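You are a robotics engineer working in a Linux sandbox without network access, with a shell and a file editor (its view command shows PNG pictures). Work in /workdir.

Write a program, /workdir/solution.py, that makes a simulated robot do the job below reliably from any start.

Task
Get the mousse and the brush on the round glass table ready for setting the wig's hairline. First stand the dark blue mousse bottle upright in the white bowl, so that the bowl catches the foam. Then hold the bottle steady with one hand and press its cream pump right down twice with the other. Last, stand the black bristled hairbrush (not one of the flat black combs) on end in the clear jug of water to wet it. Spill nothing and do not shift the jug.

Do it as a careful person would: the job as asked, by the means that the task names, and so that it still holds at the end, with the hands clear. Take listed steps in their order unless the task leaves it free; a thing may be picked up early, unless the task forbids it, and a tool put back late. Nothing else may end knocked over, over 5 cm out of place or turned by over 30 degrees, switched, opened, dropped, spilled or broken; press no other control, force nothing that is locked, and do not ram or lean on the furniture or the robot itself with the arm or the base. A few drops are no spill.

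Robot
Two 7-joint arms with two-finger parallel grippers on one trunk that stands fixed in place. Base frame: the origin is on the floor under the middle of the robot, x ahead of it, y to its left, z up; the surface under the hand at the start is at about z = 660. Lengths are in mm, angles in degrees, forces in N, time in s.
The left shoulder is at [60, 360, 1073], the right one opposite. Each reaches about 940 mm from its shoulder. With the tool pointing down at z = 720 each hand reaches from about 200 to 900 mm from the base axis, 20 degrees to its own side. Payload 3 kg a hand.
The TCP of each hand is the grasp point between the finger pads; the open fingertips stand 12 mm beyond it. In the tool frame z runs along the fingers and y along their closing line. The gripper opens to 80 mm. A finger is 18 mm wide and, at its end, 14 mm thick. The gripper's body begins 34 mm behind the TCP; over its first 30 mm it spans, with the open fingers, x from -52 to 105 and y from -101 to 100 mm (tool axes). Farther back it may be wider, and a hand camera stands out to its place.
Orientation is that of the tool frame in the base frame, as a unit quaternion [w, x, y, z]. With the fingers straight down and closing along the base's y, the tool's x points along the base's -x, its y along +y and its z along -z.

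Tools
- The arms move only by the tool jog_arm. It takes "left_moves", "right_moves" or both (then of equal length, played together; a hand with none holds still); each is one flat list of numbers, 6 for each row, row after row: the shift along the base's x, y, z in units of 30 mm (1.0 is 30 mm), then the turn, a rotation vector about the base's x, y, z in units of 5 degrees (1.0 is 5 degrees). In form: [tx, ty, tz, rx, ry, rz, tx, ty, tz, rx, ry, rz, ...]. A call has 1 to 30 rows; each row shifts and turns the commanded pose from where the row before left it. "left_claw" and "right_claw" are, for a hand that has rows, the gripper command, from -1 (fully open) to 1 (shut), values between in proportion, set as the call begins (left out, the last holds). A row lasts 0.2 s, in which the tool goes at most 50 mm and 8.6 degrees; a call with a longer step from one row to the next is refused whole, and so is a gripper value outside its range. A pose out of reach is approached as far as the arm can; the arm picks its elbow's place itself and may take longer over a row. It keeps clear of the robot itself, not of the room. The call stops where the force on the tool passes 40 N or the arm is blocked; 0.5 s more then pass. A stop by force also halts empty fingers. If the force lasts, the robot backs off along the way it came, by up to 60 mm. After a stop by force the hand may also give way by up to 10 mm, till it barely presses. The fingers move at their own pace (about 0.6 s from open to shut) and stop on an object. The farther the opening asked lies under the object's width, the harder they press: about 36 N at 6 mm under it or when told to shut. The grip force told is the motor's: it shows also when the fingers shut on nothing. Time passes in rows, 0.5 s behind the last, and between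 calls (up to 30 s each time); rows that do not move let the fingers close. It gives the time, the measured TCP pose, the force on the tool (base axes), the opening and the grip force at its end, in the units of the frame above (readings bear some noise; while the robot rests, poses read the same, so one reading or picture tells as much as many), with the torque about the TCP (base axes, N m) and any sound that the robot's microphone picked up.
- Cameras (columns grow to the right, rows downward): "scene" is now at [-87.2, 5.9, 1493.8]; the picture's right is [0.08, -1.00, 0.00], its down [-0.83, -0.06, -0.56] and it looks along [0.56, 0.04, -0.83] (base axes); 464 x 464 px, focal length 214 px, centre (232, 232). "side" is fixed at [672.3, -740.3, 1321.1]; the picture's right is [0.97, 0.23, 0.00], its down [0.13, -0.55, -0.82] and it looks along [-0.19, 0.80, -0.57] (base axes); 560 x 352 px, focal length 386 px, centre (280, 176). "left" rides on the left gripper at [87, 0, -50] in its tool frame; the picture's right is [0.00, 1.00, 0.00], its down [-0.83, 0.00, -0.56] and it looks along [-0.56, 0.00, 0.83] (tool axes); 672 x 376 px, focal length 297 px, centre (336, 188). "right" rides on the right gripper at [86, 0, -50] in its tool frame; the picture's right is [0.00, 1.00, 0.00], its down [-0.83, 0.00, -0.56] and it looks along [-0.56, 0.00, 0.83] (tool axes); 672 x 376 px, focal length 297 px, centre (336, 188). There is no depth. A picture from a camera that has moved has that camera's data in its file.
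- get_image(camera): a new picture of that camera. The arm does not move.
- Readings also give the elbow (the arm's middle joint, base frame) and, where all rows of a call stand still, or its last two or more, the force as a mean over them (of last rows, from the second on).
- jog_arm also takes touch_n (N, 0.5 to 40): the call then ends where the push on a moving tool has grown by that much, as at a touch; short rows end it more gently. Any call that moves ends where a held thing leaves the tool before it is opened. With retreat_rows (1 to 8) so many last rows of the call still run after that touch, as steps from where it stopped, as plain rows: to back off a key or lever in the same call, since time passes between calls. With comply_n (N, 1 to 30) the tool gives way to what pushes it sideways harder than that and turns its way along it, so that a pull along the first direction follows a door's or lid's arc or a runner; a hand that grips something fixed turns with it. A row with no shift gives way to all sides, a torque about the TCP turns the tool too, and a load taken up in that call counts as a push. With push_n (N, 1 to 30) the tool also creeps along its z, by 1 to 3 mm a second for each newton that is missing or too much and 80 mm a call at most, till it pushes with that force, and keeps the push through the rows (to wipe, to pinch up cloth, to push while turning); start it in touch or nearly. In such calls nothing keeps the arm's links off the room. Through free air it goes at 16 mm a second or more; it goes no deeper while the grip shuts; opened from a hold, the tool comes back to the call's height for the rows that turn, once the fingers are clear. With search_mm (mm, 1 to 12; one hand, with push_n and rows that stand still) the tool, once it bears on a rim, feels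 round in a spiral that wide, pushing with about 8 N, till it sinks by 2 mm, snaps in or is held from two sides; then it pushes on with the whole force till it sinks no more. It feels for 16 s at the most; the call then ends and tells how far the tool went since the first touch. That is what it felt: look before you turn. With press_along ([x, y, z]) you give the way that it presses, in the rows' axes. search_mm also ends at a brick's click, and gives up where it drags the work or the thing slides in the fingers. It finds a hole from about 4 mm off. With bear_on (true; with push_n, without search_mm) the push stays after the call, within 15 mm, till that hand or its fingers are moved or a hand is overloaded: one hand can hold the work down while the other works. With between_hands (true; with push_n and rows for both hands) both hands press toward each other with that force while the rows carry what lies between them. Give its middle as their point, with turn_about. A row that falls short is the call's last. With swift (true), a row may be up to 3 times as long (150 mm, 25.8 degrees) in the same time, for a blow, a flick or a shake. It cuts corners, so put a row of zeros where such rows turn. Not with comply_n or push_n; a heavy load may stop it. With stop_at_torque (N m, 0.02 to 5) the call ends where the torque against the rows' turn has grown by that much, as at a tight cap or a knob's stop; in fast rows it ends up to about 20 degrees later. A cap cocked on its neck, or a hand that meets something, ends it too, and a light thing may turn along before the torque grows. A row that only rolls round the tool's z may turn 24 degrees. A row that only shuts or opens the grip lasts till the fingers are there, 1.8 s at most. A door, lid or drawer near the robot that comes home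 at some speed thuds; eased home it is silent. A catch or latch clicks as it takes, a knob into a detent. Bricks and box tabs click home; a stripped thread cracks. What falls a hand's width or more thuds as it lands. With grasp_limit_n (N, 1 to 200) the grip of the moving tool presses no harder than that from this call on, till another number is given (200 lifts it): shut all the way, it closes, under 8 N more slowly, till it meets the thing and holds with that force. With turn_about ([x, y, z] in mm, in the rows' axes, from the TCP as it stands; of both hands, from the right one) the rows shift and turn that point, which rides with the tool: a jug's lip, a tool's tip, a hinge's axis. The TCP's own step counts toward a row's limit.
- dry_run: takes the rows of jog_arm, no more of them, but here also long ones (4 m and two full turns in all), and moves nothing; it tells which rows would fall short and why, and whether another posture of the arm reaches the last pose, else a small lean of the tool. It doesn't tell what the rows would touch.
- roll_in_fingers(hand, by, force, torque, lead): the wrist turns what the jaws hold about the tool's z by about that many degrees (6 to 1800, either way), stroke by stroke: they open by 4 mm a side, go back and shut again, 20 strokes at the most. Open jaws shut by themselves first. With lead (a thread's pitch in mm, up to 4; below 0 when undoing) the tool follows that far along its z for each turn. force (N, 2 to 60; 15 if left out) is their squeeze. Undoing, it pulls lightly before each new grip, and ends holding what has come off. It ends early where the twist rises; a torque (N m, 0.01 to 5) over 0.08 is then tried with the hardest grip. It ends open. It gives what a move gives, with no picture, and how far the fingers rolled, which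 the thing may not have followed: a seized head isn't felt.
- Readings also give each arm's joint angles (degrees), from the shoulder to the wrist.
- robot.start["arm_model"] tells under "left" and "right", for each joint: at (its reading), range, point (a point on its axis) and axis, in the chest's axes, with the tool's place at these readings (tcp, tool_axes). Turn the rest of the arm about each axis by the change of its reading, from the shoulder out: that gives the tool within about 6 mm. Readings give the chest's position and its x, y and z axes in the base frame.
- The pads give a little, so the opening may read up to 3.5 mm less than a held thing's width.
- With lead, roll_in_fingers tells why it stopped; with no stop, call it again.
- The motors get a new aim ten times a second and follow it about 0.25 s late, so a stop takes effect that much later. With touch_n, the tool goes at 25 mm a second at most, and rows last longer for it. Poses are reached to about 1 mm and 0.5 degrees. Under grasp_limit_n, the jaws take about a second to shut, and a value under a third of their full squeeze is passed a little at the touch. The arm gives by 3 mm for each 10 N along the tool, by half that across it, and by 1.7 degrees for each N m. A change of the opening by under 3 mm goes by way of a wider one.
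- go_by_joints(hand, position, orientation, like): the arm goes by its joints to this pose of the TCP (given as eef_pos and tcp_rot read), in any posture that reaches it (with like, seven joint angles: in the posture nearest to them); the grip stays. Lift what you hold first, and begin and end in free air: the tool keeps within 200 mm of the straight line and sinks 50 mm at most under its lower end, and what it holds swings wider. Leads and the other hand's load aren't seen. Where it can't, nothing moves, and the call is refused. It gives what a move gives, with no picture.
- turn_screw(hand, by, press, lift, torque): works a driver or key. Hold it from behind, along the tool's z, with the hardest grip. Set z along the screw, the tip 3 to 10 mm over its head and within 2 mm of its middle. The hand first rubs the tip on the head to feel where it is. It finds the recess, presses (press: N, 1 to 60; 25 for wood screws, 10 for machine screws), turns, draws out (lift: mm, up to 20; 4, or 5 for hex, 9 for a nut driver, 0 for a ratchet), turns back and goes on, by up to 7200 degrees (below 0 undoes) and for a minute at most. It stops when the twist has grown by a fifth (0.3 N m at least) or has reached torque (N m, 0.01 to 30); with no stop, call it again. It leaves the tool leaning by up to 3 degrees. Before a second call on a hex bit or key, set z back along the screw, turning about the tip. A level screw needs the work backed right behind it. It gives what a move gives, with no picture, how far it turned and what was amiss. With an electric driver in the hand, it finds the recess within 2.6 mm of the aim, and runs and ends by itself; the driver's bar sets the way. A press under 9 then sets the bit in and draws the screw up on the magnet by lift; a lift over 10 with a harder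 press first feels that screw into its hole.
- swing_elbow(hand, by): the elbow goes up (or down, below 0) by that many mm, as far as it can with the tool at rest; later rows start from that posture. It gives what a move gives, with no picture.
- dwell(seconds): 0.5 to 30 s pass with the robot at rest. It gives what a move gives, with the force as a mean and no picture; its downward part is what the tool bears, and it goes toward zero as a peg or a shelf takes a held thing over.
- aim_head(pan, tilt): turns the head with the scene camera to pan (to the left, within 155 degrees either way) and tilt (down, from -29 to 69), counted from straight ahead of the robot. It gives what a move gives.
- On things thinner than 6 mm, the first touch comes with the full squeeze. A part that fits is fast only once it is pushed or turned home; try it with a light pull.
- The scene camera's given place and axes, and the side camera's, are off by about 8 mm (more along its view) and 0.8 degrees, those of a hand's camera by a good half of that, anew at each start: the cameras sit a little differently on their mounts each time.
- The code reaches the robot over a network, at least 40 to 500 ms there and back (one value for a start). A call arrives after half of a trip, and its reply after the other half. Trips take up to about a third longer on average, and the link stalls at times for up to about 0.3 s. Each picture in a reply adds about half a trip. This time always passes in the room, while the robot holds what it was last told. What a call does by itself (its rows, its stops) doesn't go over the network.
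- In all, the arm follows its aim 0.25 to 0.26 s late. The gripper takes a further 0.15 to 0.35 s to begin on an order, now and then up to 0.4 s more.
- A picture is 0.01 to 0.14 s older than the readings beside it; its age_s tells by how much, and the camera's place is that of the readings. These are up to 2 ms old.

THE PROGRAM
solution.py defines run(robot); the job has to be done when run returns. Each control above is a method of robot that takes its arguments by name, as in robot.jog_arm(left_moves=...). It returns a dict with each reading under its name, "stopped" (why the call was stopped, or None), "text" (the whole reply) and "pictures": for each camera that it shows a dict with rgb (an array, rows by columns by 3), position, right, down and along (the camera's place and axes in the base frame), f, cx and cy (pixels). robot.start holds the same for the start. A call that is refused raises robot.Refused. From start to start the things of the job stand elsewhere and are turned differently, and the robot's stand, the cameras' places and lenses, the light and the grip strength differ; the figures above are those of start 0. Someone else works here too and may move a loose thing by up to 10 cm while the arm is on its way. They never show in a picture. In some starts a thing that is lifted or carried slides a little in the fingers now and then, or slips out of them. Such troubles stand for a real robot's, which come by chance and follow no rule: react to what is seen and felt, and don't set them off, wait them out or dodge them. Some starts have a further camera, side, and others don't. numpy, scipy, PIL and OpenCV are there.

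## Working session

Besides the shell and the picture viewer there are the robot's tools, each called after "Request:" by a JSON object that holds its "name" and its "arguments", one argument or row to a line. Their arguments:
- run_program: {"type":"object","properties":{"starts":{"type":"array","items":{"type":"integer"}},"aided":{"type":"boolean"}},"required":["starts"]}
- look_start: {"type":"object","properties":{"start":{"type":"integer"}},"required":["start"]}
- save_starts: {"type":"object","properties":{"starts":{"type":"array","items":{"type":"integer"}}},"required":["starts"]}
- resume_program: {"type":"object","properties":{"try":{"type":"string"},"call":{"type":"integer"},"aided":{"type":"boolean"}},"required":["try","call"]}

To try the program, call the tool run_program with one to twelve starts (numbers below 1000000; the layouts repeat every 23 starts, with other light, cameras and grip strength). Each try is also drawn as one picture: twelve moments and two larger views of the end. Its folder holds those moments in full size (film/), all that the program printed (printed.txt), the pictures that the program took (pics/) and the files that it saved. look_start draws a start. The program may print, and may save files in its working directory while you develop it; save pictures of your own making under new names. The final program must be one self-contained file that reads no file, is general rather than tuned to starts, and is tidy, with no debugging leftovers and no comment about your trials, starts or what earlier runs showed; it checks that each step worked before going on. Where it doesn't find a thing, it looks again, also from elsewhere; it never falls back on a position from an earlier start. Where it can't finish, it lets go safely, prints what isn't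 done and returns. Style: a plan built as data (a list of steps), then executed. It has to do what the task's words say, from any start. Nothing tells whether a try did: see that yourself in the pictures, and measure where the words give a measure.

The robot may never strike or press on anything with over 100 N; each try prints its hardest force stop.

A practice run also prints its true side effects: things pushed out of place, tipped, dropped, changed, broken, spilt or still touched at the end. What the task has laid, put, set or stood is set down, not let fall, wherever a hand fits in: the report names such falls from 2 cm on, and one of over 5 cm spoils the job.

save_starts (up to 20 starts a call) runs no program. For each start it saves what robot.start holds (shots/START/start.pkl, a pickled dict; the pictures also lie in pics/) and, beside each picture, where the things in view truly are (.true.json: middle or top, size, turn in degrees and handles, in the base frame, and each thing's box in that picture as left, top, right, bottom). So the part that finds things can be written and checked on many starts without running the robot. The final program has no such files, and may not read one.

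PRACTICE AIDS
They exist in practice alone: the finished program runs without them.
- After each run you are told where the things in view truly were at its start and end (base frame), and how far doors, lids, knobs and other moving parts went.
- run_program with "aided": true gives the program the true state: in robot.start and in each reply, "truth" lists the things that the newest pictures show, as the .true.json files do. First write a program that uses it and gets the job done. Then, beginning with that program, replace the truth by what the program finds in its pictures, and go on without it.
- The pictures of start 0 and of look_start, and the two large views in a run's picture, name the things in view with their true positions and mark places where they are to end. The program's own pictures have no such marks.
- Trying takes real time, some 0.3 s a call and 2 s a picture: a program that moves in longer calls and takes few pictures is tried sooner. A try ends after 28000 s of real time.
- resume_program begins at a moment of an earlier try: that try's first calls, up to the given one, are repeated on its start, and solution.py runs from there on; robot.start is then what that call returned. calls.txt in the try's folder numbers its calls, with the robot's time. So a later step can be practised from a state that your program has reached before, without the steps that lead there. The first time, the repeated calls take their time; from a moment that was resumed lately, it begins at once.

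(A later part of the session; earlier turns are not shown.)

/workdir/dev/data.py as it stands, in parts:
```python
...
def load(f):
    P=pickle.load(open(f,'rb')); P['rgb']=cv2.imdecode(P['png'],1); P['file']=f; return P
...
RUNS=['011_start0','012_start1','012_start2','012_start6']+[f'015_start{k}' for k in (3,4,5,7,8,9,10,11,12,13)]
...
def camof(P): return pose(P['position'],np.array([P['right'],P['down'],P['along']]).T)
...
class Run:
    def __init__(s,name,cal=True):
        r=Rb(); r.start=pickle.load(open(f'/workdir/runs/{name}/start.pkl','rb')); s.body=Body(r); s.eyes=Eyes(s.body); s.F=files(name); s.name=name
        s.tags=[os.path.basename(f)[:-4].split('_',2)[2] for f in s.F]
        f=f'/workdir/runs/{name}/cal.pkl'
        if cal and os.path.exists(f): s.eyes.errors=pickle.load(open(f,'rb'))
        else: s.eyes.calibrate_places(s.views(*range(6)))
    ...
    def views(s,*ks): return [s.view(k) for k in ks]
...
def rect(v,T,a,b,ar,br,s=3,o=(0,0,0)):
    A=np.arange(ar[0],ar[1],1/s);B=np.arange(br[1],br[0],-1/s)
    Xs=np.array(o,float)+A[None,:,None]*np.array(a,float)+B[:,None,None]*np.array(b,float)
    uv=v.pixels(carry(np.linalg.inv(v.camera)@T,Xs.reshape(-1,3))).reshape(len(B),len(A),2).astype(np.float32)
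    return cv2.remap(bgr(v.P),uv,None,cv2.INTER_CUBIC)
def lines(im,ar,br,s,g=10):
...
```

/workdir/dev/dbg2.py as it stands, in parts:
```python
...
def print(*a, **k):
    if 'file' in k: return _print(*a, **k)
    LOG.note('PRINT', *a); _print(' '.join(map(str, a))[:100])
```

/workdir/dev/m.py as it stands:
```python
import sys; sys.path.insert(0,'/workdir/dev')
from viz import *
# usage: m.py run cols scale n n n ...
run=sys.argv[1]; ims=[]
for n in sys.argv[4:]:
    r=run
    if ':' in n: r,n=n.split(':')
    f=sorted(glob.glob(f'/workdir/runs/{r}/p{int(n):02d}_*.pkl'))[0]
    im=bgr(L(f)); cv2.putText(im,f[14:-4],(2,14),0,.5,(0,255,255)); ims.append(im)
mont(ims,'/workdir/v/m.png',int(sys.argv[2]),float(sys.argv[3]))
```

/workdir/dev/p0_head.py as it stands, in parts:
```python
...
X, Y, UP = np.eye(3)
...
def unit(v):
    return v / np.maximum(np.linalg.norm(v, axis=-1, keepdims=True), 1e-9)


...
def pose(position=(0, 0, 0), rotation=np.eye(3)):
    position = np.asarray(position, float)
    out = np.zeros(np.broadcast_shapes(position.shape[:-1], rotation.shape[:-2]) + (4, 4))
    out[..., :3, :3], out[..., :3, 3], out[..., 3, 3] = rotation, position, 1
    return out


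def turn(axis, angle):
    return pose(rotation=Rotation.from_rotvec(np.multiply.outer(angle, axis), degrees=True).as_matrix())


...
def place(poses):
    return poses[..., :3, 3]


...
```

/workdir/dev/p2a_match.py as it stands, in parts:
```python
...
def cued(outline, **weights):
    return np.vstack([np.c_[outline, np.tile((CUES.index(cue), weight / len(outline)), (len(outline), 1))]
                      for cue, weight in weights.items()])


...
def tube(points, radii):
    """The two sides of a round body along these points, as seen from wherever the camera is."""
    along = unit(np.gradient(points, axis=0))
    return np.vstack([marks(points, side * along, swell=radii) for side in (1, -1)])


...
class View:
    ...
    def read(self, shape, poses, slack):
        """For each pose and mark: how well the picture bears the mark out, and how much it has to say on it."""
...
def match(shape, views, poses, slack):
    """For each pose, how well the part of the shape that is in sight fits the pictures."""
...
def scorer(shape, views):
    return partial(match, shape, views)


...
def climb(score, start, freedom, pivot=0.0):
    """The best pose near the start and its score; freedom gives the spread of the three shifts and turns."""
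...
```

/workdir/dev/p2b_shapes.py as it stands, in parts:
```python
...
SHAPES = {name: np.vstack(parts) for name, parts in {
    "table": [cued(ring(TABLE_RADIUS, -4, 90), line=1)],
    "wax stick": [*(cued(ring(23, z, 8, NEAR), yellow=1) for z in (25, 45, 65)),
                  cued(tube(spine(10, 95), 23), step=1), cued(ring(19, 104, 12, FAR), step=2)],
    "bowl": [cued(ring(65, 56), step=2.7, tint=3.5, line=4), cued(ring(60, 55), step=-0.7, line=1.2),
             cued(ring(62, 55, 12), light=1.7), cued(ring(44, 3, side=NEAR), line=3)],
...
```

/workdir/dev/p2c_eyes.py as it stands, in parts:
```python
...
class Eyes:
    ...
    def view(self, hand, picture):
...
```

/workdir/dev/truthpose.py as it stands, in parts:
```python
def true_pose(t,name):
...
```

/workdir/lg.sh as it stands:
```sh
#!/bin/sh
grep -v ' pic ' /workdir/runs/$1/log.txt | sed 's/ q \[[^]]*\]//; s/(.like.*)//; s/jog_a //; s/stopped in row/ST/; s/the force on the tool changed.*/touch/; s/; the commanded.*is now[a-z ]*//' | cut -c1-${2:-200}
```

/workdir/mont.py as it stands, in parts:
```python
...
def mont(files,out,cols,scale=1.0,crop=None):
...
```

Request:
{"name": "run_program", "arguments": {
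  "starts": [14,17],
  "aided": true
}}

```text
start 14: the program ran to its end; ended at 459 s after 269 calls; force stops 0; side effects: none; picture: runs/016_start14/film.png
truly, at the start (base frame, mm): foam mousse bottle middle [560.0, -7.0, 733.0], turned 87.0 degrees; tint bowl top [298.0, -74.0, 664.0], turned -17.0 degrees; foam mousse pump middle [561.0, -7.0, 821.0], slid to -0.0 (shut 0.0, open 13.0); vent brush middle [687.0, -272.0, 671.0], turned 148.0 degrees; water jug middle [745.0, 182.0, 717.0], turned -129.0 degrees; yellow stick wax middle [777.0, -278.0, 760.0], slid to 8.0 (shut 0.0, open 8.0); yellow hair wax stick middle [777.0, -278.0, 718.0], turned 68.0 degrees; wide-tooth comb middle [590.0, 343.0, 663.0], turned 180.0 degrees; yellow wax stick twist base middle [777.0, -278.0, 666.0], turned to 540.0 degrees (shut 0.0, open 540.0)
truly, at the end (base frame, mm): foam mousse bottle middle [301.0, -77.0, 737.0], turned 39.0 degrees; tint bowl top [298.0, -74.0, 664.0], turned -17.0 degrees; foam mousse pump middle [302.0, -78.0, 825.0], slid to -0.0 (shut 0.0, open 13.0); vent brush middle [786.0, 217.0, 795.0], turned -145.0 degrees; water jug middle [745.0, 182.0, 717.0], turned -129.0 degrees; wide-tooth comb middle [590.0, 343.0, 663.0], turned 180.0 degrees; yellow stick wax middle [777.0, -278.0, 760.0], slid to 8.0 (shut 0.0, open 8.0)
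truly, parts that move: foam mousse pump slides from 0 (shut) to 13 (open) mm: -0 at the start, -0 to 13 on the way, -0 at the end; yellow stick wax slides from 0 (shut) to 8 (open) mm: 8 at the start, 8 to 8 on the way, 8 at the end; yellow wax stick twist base turns from 0 (shut) to 540 (open) degrees: 540 at the start, 540 to 540 on the way, 540 at the end
Setback: the brush is not where it was
Setback: stopped in row 10 (right hand): the held thing left the tool
Setback: stopped in row 8 (left hand): the held thing left the tool
Done.

start 17: the program ran to its end; ended at 319 s after 158 calls; force stops 0; side effects: none; picture: runs/016_start17/film.png
truly, at the start (base frame, mm): foam mousse bottle middle [620.0, 252.0, 733.0], turned 63.0 degrees; tint bowl top [358.0, 66.0, 664.0], turned -180.0 degrees; foam mousse pump middle [621.0, 252.0, 821.0], slid to -0.0 (shut 0.0, open 13.0); vent brush middle [540.0, -82.0, 671.0], turned -173.0 degrees; water jug middle [771.0, 237.0, 717.0], turned 177.0 degrees; tint bowl middle [358.0, 66.0, 689.0], turned -180.0 degrees; yellow stick wax middle [777.0, -77.0, 760.0], slid to 8.0 (shut 0.0, open 8.0); yellow hair wax stick middle [777.0, -77.0, 718.0], turned 68.0 degrees
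truly, at the end (base frame, mm): foam mousse bottle middle [361.0, 64.0, 737.0], turned -12.0 degrees; tint bowl top [358.0, 66.0, 664.0], turned -180.0 degrees; foam mousse pump middle [361.0, 62.0, 825.0], slid to -0.0 (shut 0.0, open 13.0); vent brush middle [906.0, 153.0, 693.0], turned -149.0 degrees; water jug middle [771.0, 237.0, 717.0], turned 177.0 degrees; wide-tooth comb middle [590.0, 543.0, 663.0], turned -180.0 degrees
truly, parts that move: foam mousse pump slides from 0 (shut) to 13 (open) mm: -0 at the start, -0 to 13 on the way, -0 at the end; yellow stick wax slides from 0 (shut) to 8 (open) mm: 8 at the start, 8 to 8 on the way, 8 at the end; yellow wax stick twist base turns from 0 (shut) to 540 (open) degrees: 540 at the start, 540 to 540 on the way, 540 at the end
Setback: stopped in row 13 (left hand): the held thing left the tool
Setback: there is no clear way to bring the brush to the jug
Setback: there is no clear way to bring the brush to the jug
Setback: there is no clear way to bring the brush to the jug
Not done: stand the brush in the jug
```

View /workdir/runs/016_start17/film.png

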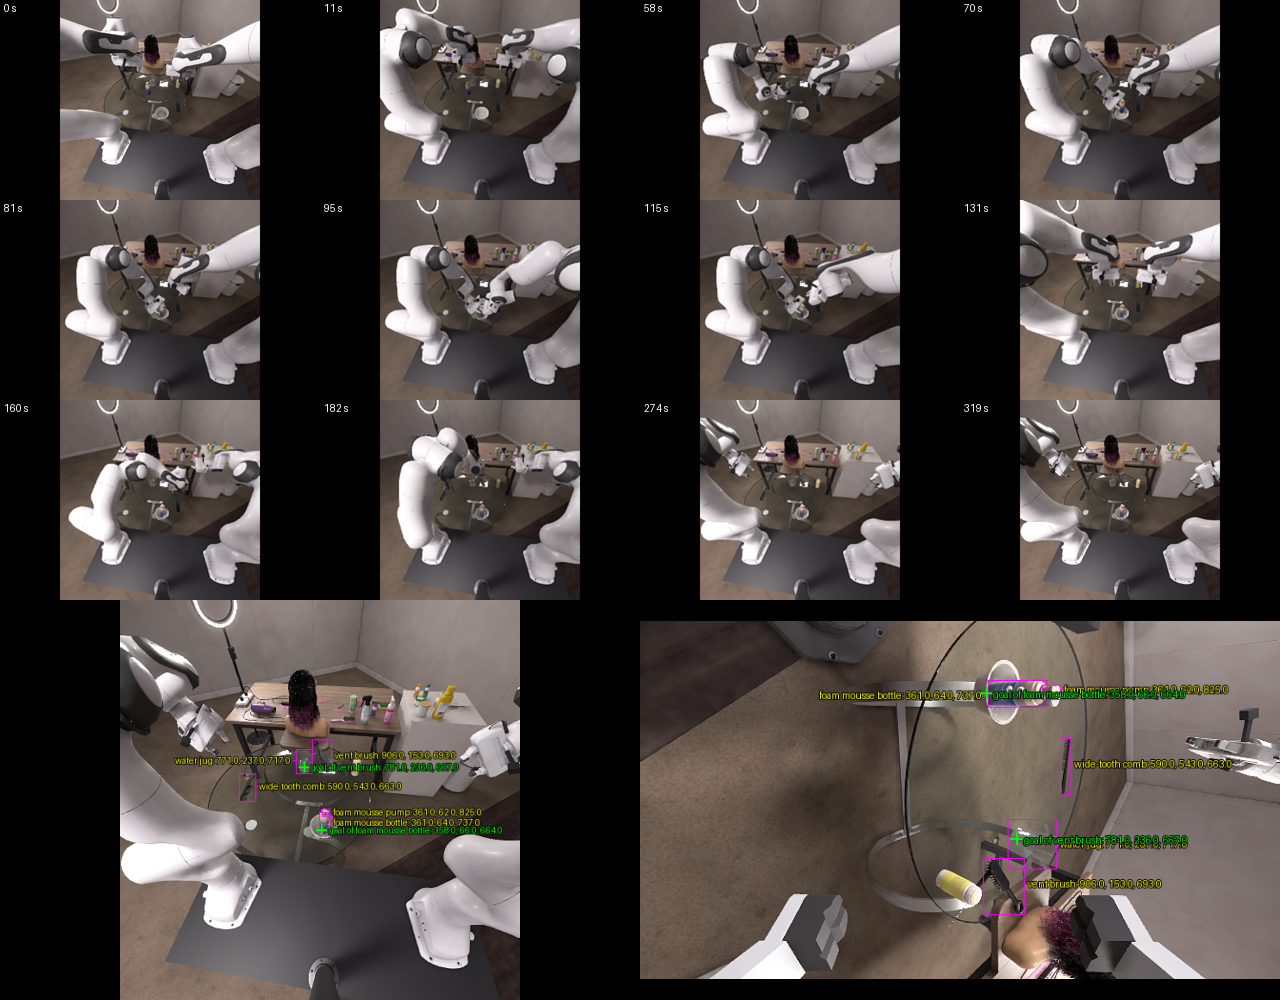

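```bash
cd /workdir; ./lg.sh 016_start17 130 | grep -n -A45 'PLAN brush_routes' | head -64 | cut -d- -f2-
```

```text
97:  PLAN brush_routes left opt 0 cost 2.4 0.4s
90 go_by l 150.7 [605.1, -74.5, 989.6] F [-0.2, 0.0, 0.2] op 80.1 0.0   
  PLAN lookouts right opt 328 cost 12.3 2.3s
91 go_by r 156.0 [780.8, -175.7, 989.6] F [-0.6, 0.1, 0.2] op 80.0 0.1   
92 r 156.8 [780.7, -175.6, 983.2] F [0.4, -0.1, 0.6] op 80.0 0.1   
93 l 157.8 [605.5, -74.2, 920.0] F [0.1, -0.9, -0.9] op 80.1 0.1   
  SEE find_again brush 0.39 OK [414.8 -98.8 665.5] lean 90 err 2
96 l 160.5 [606.4, -71.9, 753.8] F [0.1, 0.2, 0.3] op 80.1 0.2   
  SEE find_again brush 0.50 OK [414.5 -97.7 665.5] lean 90 err 1
99 l 162.6 [601.0, -73.0, 709.2] F [0.3, 0.5, 0.5] op 80.1 0.1   
  SEE find_again brush 0.52 OK [414.3 -98.1 665.5] lean 90 err 1
102 l 164.7 [601.1, -72.6, 709.1] F [0.1, 0.0, 0.4] op 55.1 0.1   
103 l 165.4 [597.3, -73.7, 706.2] F [0.0, -0.6, 0.3] op 55.1 0.1   
104 l 169.8 [598.0, -73.7, 673.2] F [-0.3, 0.4, -0.8] op 55.1 0.0  ST 19 (left hand): touch
105 l 170.6 [597.1, -73.6, 674.2] F [0.1, 0.1, -0.3] op 55.1 0.1   
  SEE find_again brush 0.45 OK [415.  -97.3 665.5] lean 90 err 2
108 l 172.8 [597.3, -73.7, 674.4] F [-0.7, -0.6, 0.5] op 21.8 22.3   
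109 l 174.2 [597.2, -73.6, 703.7] F [0.1, -0.3, -0.4] op 21.8 22.1   
110 l 177.9 [597.7, -76.4, 981.7] F [0.2, 0.5, 0.0] op 21.1 21.8   
  SEE find_held brush 0.35 OK [616.9 -78.4 790.8] lean 3 err 10
113 l 181.8 [777.4, 202.1, 988.4] F [1.0, 2.2, -0.1] op 0.0 16.0  ST 13 (left hand): the held thing left the tool['heard: thud, th
PRINT Setback: ST 13 (left hand): the held thing left the tool
114 l 183.2 [776.4, 198.5, 989.0] F [0.8, 0.2, 0.0] op 55.4 0.0   
115 l 184.8 [711.4, 181.8, 1008.9] F [1.8, 0.3, 0.5] op 55.4 0.1   
116 go_by l 189.0 [469.5, 489.8, 1047.6] F [0.3, 0.7, -0.4] op 55.4 0.0   
117 l 190.2 [469.4, 489.9, 1047.4] F [-0.3, 0.1, -0.2] op 79.6 0.1   
118 go_by r 193.2 [468.1, -427.1, 1049.6] F [0.2, -0.2, 0.4] op 80.0 0.0   
119 r 194.0 [468.5, -427.0, 1049.5] F [-0.2, 0.4, -0.2] op 80.0 0.1   
120 l 196.4 [434.1, 189.4, 1007.3] F [-0.1, 0.1, -0.5] op 79.6 0.0   
120 r 196.4 [433.8, -120.7, 1006.0] F [-0.2, -0.1, 0.7] op 80.0 0.0   
123 l 198.5 [642.4, 254.5, 1009.0] F [0.2, 1.0, 0.5] op 79.6 0.0   
123 r 198.5 [638.1, -109.7, 1007.4] F [-0.9, 0.6, 0.6] op 80.0 0.0   
126 l 201.4 [469.2, 490.8, 1048.8] F [-0.6, -0.6, 0.1] op 79.6 0.1   
126 r 201.4 [469.1, -426.5, 1050.1] F [0.3, -0.1, 0.1] op 80.0 0.0   
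  SEE find table 0.48 OK [594.9 289.6 660. ] lean 0 err 2
  SEE find wax stick 0.64 OK [778.9 -77.3 660. ] lean 0 err 2
  SEE find bottle 0.44 OK [361.9  63.  664.4] lean 0 err 1
  SEE find bowl 0.57 OK [359.8  65.9 660. ] lean 0 err 2
  SEE find jug 0.54 OK [781.1 236.2 660. ] lean 0 err 1
  SEE find_in_jug wet brush 0.16 NO [798.7 235.5 689.7] lean 26 err 216
  SEE find brush 0.41 OK [798.4  87.6 678.8] lean 82 err 251
138:  PLAN brush_routes none 0.0s
  PLAN relays none 0.4s
PRINT Setback: there is no clear way to bring the brush to the jug
129 go_by l 232.5 [469.5, 490.6, 1047.6] F [0.0, -0.3, -0.1] op 79.6 0.1   
130 l 233.3 [469.5, 490.6, 1047.7] F [0.4, 0.4, -1.4] op 79.6 0.0   
131 go_by r 234.4 [468.3, -426.6, 1049.8] F [0.0, -0.3, -0.7] op 80.0 0.1   
132 r 235.2 [468.3, -426.6, 1049.8] F [0.0, -0.2, -0.2] op 80.0 0.1   
133 l 237.5 [433.1, 190.7, 1005.8] F [0.5, 0.5, -0.1] op 79.6 0.0   
133 r 237.5 [434.0, -120.0, 1005.7] F [1.1, 0.3, -0.4] op 80.0 0.1   
136 l 239.6 [641.4, 255.7, 1010.3] F [-0.6, -0.2, 0.5] op 79.6 0.1   
136 r 239.6 [639.5, -109.8, 1008.0] F [0.1, 0.8, -0.1] op 80.0 0.0   
139 l 242.5 [468.8, 489.5, 1048.4] F [0.6, 0.7, 0.2] op 79.6 0.0   
139 r 242.5 [467.8, -427.5, 1049.5] F [-0.5, 0.2, -0.3] op 80.0 0.1   
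  SEE find table 0.47 OK [594.9 289.7 660. ] lean 0 err 2
  SEE find wax stick 0.64 OK [779. -77. 660.] lean 0 err 2
  SEE find bottle 0.44 OK [361.8  63.1 664.4] lean 0 err 1
  SEE find bowl 0.56 OK [359.7  66.3 660. ] lean 0 err 2
  SEE find jug 0.54 OK [781.3 236.1 660. ] lean 0 err 1
  SEE find_in_jug wet brush 0.11 NO [792.2 247.  677.7] lean 33 err 223
  SEE find brush 0.41 OK [798.7  88.2 679. ] lean 82 err 250
158:  PLAN brush_routes none 0.0s
  PLAN relays none 0.4s
PRINT Setback: there is no clear way to bring the brush to the jug
```

```bash
cd /workdir; ls runs/016_start17 | grep -c pkl; python3 dev/m.py 016_start17 2 1.1 48 49 50 51; grep -h -B3 'left the tool' runs/01[256]*/log.txt runs/005*/log.txt | grep -v ' pic \|SEE\|PRINT\|SETB' | sed 's/ q \[[^]]*\]//; s/jog_a //; s/F \[[^]]*\]//; s/: the held.*//' | cut -c1-100
```

```text
57
117 r 131.2 [635.8, -9.9, 674.0]  op 80.1 0.0   
118 r 133.0 [635.8, -10.2, 673.8]  op 39.4 31.4   
119 r 134.4 [635.1, -10.9, 703.9]  op 29.4 0.5   
120 r 135.4 [636.2, -10.8, 703.8]  op 0.0 24.0  stopped in row 1 (right hand)
--
149 r 169.5 [636.1, -10.8, 673.5]  op 39.4 31.0   
150 r 170.8 [635.6, -10.5, 703.8]  op 39.4 30.8   
151 r 171.6 [635.7, -10.4, 703.6]  op 39.4 31.3   
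152 r 175.1 [636.9, 20.4, 704.5]  op 0.0 23.5  stopped in row 11 (right hand)
--
128 r 182.8 [613.2, -138.4, 674.4]  op 21.9 29.9   
129 r 184.4 [612.9, -138.6, 704.3]  op 21.9 29.7   
130 r 188.4 [613.6, -138.7, 982.5]  op 21.9 29.7   
131 r 191.6 [594.0, 158.1, 983.9]  op 0.0 23.2  stopped in row 12 (right hand)
--
160 l 237.1 [737.9, 15.6, 703.6]  op 39.3 29.5   
161 l 238.1 [738.2, 15.6, 706.0]  op 39.3 29.8   
162 l 242.5 [538.1, -69.9, 702.7]  op 39.9 0.0   
163 l 243.7 [538.0, -70.1, 700.7]  op 0.2 23.9  stopped in row 1 (left hand)
--
98 r 122.2 [650.9, -150.5, 673.6]  op 79.6 0.1   
99 r 123.8 [650.6, -149.9, 673.7]  op 39.3 38.6   
100 r 125.2 [651.1, -149.9, 703.1]  op 40.2 0.0   
101 r 126.4 [652.9, -150.2, 733.4]  op 0.3 21.4  stopped in row 3 (right hand)
--
129 r 164.8 [652.6, -141.3, 673.5]  op 79.8 0.1   
130 r 166.8 [652.5, -141.4, 673.4]  op 39.2 39.1   
131 r 168.3 [652.1, -142.0, 703.1]  op 39.2 39.0   
132 r 170.4 [654.5, -141.2, 825.6]  op 0.0 26.0  stopped in row 4 (right hand)
--
161 r 213.8 [669.7, -123.6, 673.9]  op 39.5 39.2   
162 r 215.3 [668.3, -122.8, 703.2]  op 39.5 38.8   
163 r 216.1 [668.4, -122.8, 703.1]  op 39.5 39.0   
164 r 218.4 [490.9, -84.1, 702.6]  op 0.0 20.0  stopped in row 8 (right hand)
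--
154 l 191.2 [549.2, 27.9, 674.3]  op 21.8 29.9   
155 l 192.6 [549.5, 28.1, 704.0]  op 21.8 30.3   
156 l 196.4 [548.7, 29.5, 980.8]  op 20.2 29.9   
157 l 198.3 [565.5, 185.3, 982.7]  op 0.1 23.7  stopped in row 7 (left hand)
--
125 r 221.0 [577.9, -245.8, 673.2]  op 39.6 29.3   
126 r 222.4 [577.4, -246.3, 704.0]  op 39.6 29.0   
127 r 223.2 [576.4, -246.2, 703.9]  op 39.6 28.6   
128 r 226.0 [508.6, -38.1, 706.2]  op 0.0 19.7  stopped in row 10 (right hand)
--
201 l 349.9 [641.6, 18.3, 674.2]  op 22.0 29.0   
202 l 351.3 [642.5, 18.6, 704.4]  op 22.0 28.7   
203 l 353.3 [641.9, 16.6, 804.8]  op 0.1 21.0  stopped in row 8 (left hand)
--
113 l 181.8 [777.4, 202.1, 988.4]  op 0.0 16.0  stopped in row 13 (left hand)grep: runs/005*/log.txt: No such file or directory
```

View /workdir/v/m.png

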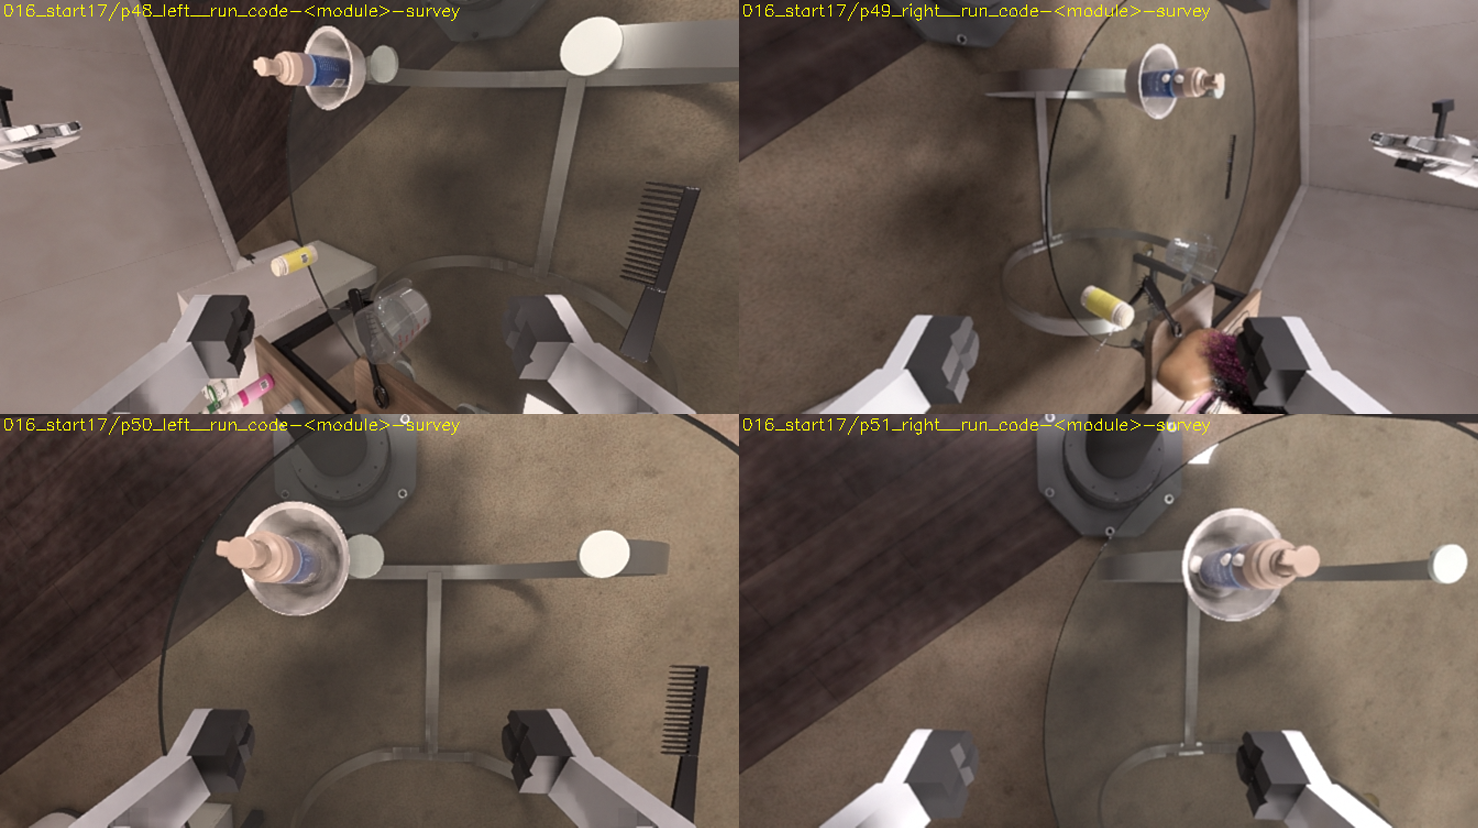

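```bash
cd /workdir; cat > /tmp/t.py <<'E'
exec(open('/workdir/dev/learn.py').read())
ims=[]
for r,k in (('015_start5',41),('015_start5',2),('015_start3',60),('015_start4',2)):
    R=Run(r); v=R.view(k); T=true_pose(R.view(5).truth,'table'); print(place(v.camera)-place(T))
    for z in (45,90):
        ims.append(lines(rect(v,T,-Y,X,(-300,350),(200,620),1.0,(0,0,z)),(-300,350),(200,620),1.0,50))
mont(ims,'v/m.png',2,.9)
E
python3 /tmp/t.py
```

```text
Traceback (most recent call last):
  File "/tmp/t.py", line 4, in <module>
    R=Run(r); v=R.view(k); T=true_pose(R.view(5).truth,'table'); print(place(v.camera)-place(T))
  File "<string>", line 19, in __init__
TypeError: Body.__init__() missing 1 required positional argument: 'rests'
```

View /workdir/v/m.png

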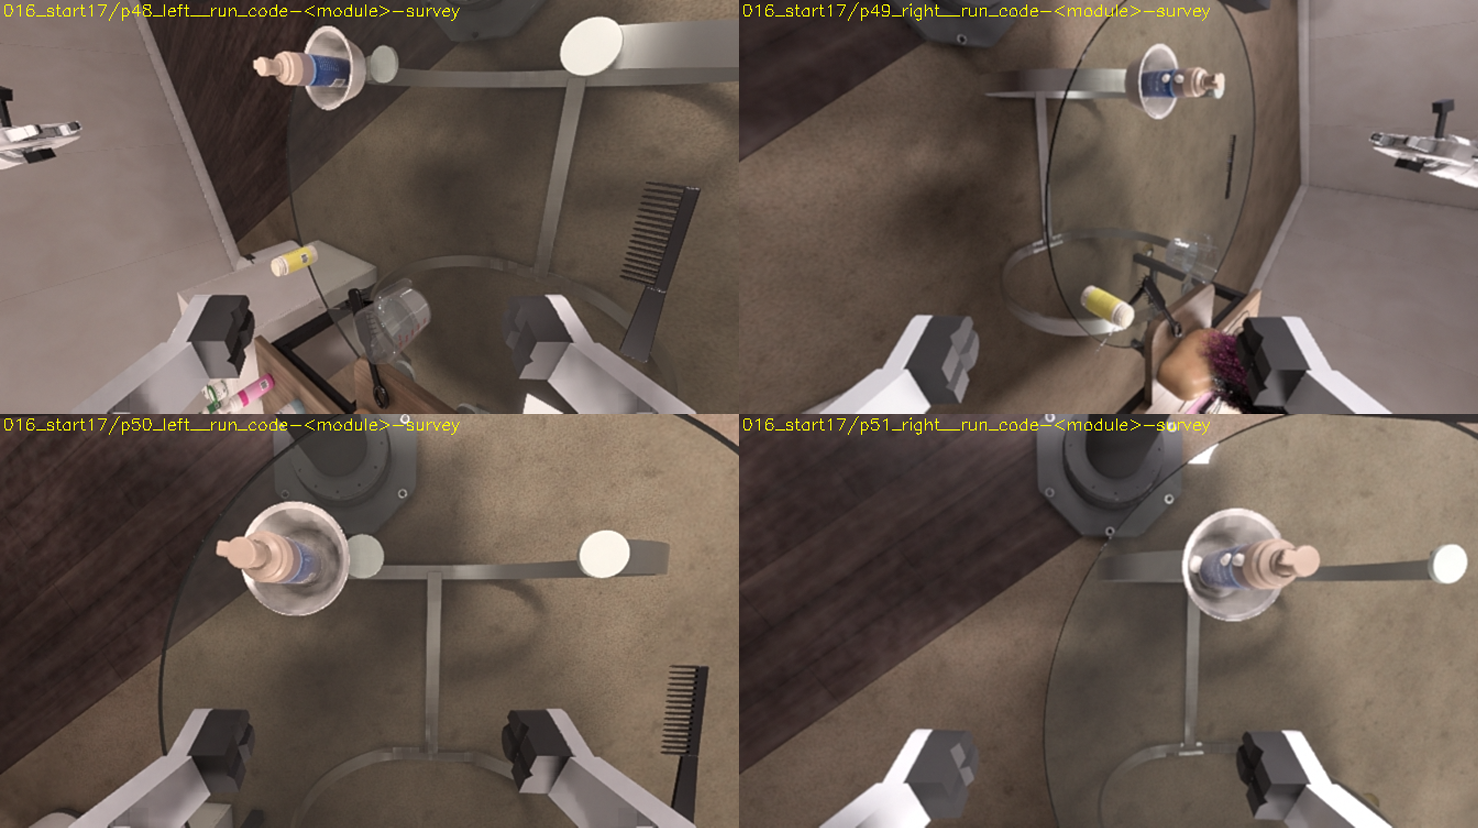

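```bash
cd /workdir; sed -i 's/s.body=Body(r);/s.body=Body(r,{});/' dev/data.py; python3 /tmp/t.py
```

```text
[ 210.6 -439.9  344.4]
[ 32.3  21.9 420.2]
[122.4  41.  306. ]
[-21.5  28.2 418.6]
```

View /workdir/v/m.png

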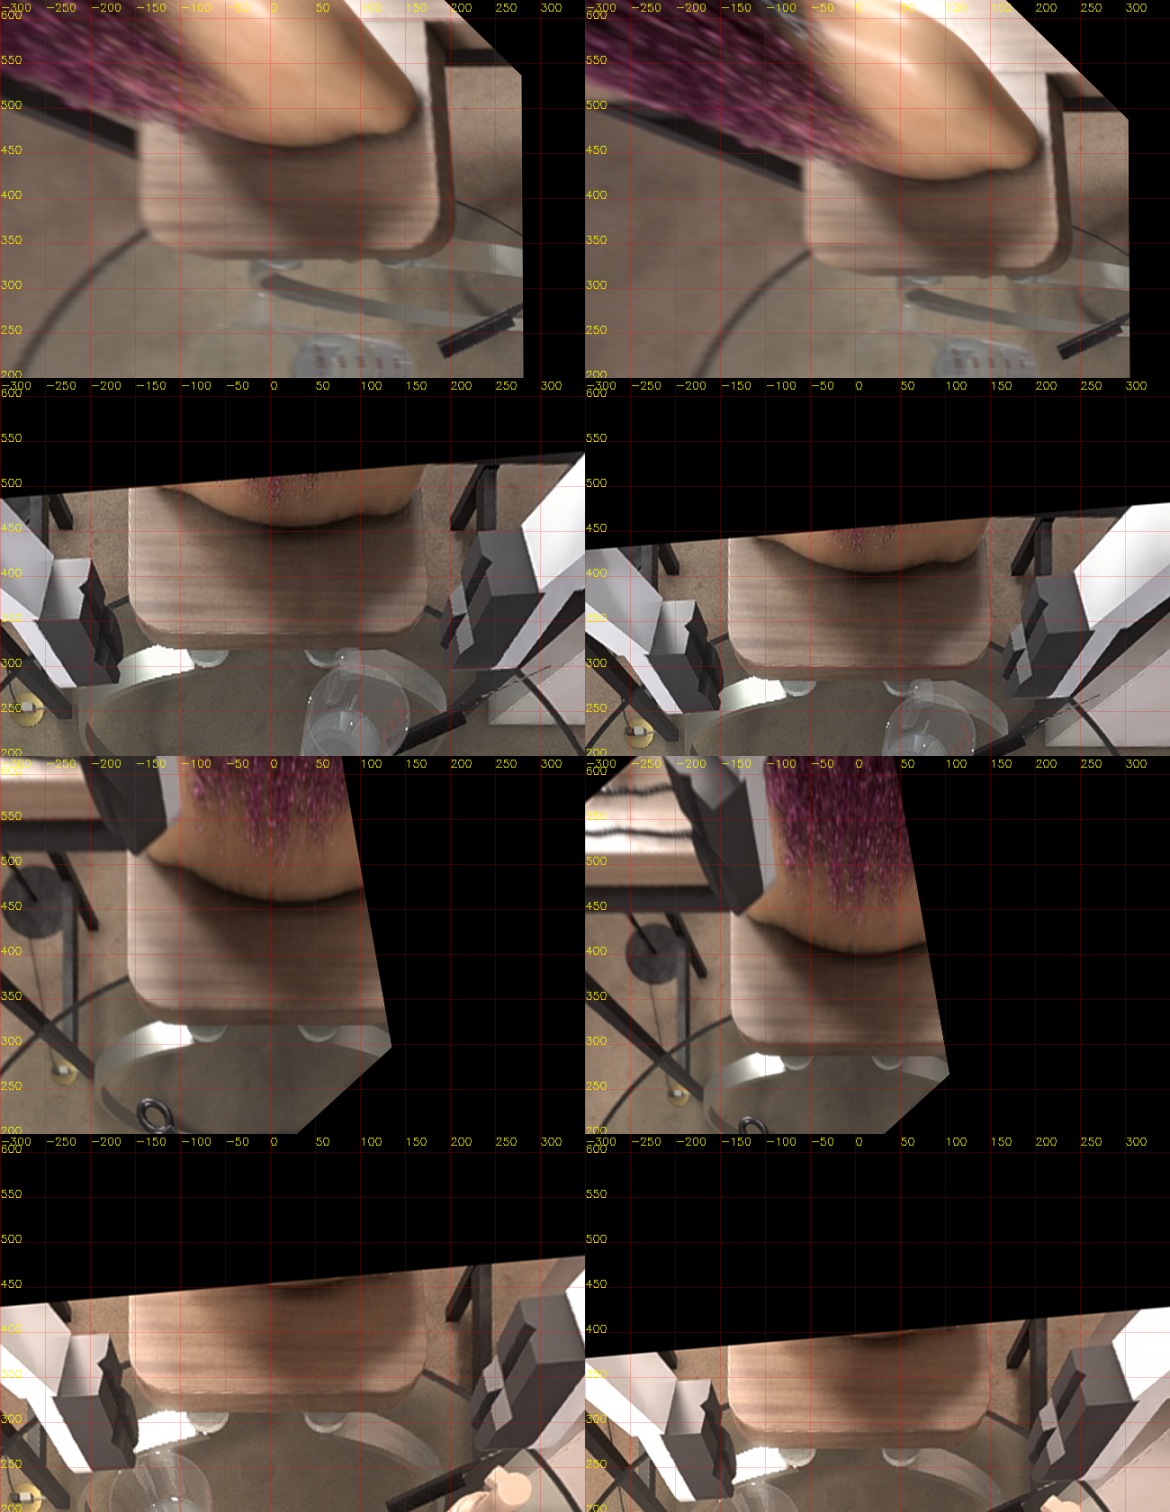

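```bash
cd /workdir; cat > /tmp/t.py <<'E'
exec(open('/workdir/dev/learn.py').read())
ims=[];C=[]
for r in RUNS:
    R=Run(r)
    for k in list(range(6))+[6,7,8,9,40,41,42,43,50,51]:
        if k>=len(R.F): continue
        P=load(R.F[k]); J=true_pose(P['truth'],'jug')
        if J is None: continue
        J=J@turn(UP,P['truth']['water jug']['yaw']); d=place(np.linalg.inv(J)@camof(P))-60*UP; l=place(np.linalg.inv(camof(P))@J@pose(60*UP))
        if l[2]>0 and abs(l[0]/l[2])<.8 and -.45<l[1]/l[2]<.1: C.append((np.linalg.norm(d)/abs(unit(d)[1])**2,r,k,J))
print(P['truth']['water jug'])
seen=set()
for c,r,k,J in sorted(C,key=lambda c:c[0]):
    if r in seen or len(seen)==4: continue
    seen.add(r); ims.append(lines(rect(Run(r).view(k),J,X,UP,(-70,90),(-10,130),2.4),(-70,90),(-10,130),2.4))
mont(ims,'v/m.png',4,1)
E
python3 /tmp/t.py
```

```text
{'name': 'water jug', 'centre': [715.0, 131.0, 717.0], 'size': [133.0, 95.0, 115.0], 'yaw': -137.0, 'tilt': 0, 'foot_top_z': [660.0, 775.0], 'handles': [[671.0, 89.0, 723.0]]}
```

View /workdir/v/m.png

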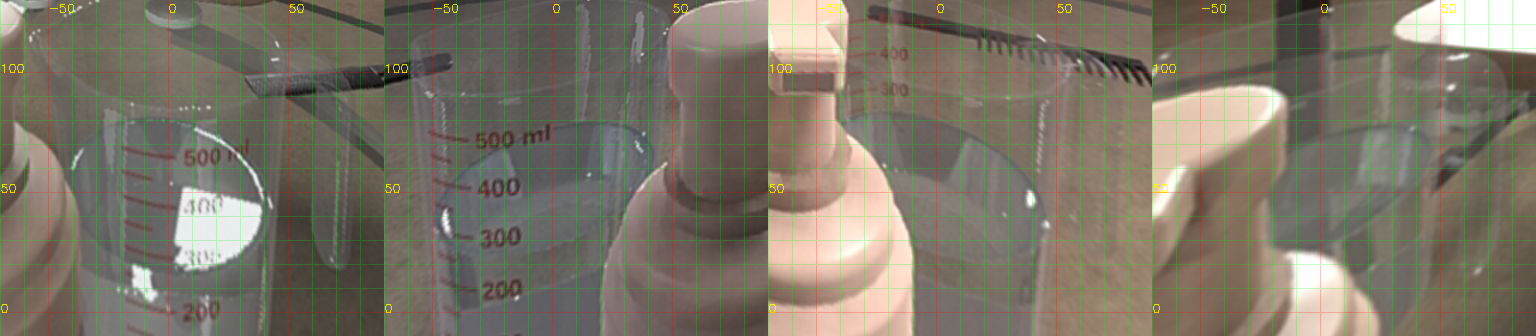

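```bash
cd /workdir; cat > /tmp/t.py <<'E'
exec(open('/workdir/dev/learn.py').read())
an=np.arange(0,360,3)
for r in RUNS:
    R=Run(r); vs=R.views(*range(6)); J=true_pose(vs[-1].truth,'jug'); J=climb(scorer(SHAPES['jug'],vs),J,(3,3,0,0,0,0)).pose@turn(UP,vs[-1].truth['water jug']['yaw']); o=r
    for rad in (6,8):
      for w in (dict(tint=1),dict(tint=2,step=1,line=1)):
        s=match(cued(tube(np.linspace((66,0,28),(71,0,95),6),rad),**w),vs,J@turn(UP,an),.8); e=(an[s.argmax()]+180)%360-180
        o+=f' | {e} {s.max()*100:.0f}/{s[(an>25)&(an<335)].max()*100:.0f}'
    print(o)
E
python3 /tmp/t.py
```

```text
011_start0 | 0 27/12 | 3 20/9 | 0 27/16 | 0 21/9
012_start1 | -3 28/12 | -3 24/9 | -3 26/15 | -3 24/10
012_start2 | -6 20/15 | -102 19/19 | 0 24/15 | -102 19/19
012_start6 | -6 19/9 | -3 20/6 | 0 23/11 | 0 23/5
015_start3 | 6 30/11 | 6 28/10 | 3 29/14 | 3 27/12
015_start4 | -3 28/22 | -3 25/14 | -3 28/26 | -3 23/15
015_start5 | 102 14/14 | 102 14/14 | 0 15/14 | 102 13/13
015_start7 | 3 27/10 | 3 24/10 | 0 34/11 | 0 30/10
015_start8 | 0 26/14 | -3 27/11 | 0 32/15 | -3 27/10
015_start9 | -3 34/13 | -3 29/10 | 0 27/10 | -3 26/10
015_start10 | 0 22/21 | -111 21/21 | 0 25/24 | -111 21/21
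015_start11 | -3 24/18 | 0 21/18 | -3 23/16 | -3 23/18
015_start12 | -3 35/16 | -3 27/12 | 0 34/16 | -6 23/15
015_start13 | -3 40/17 | -3 35/12 | -3 40/17 | -3 33/13
```

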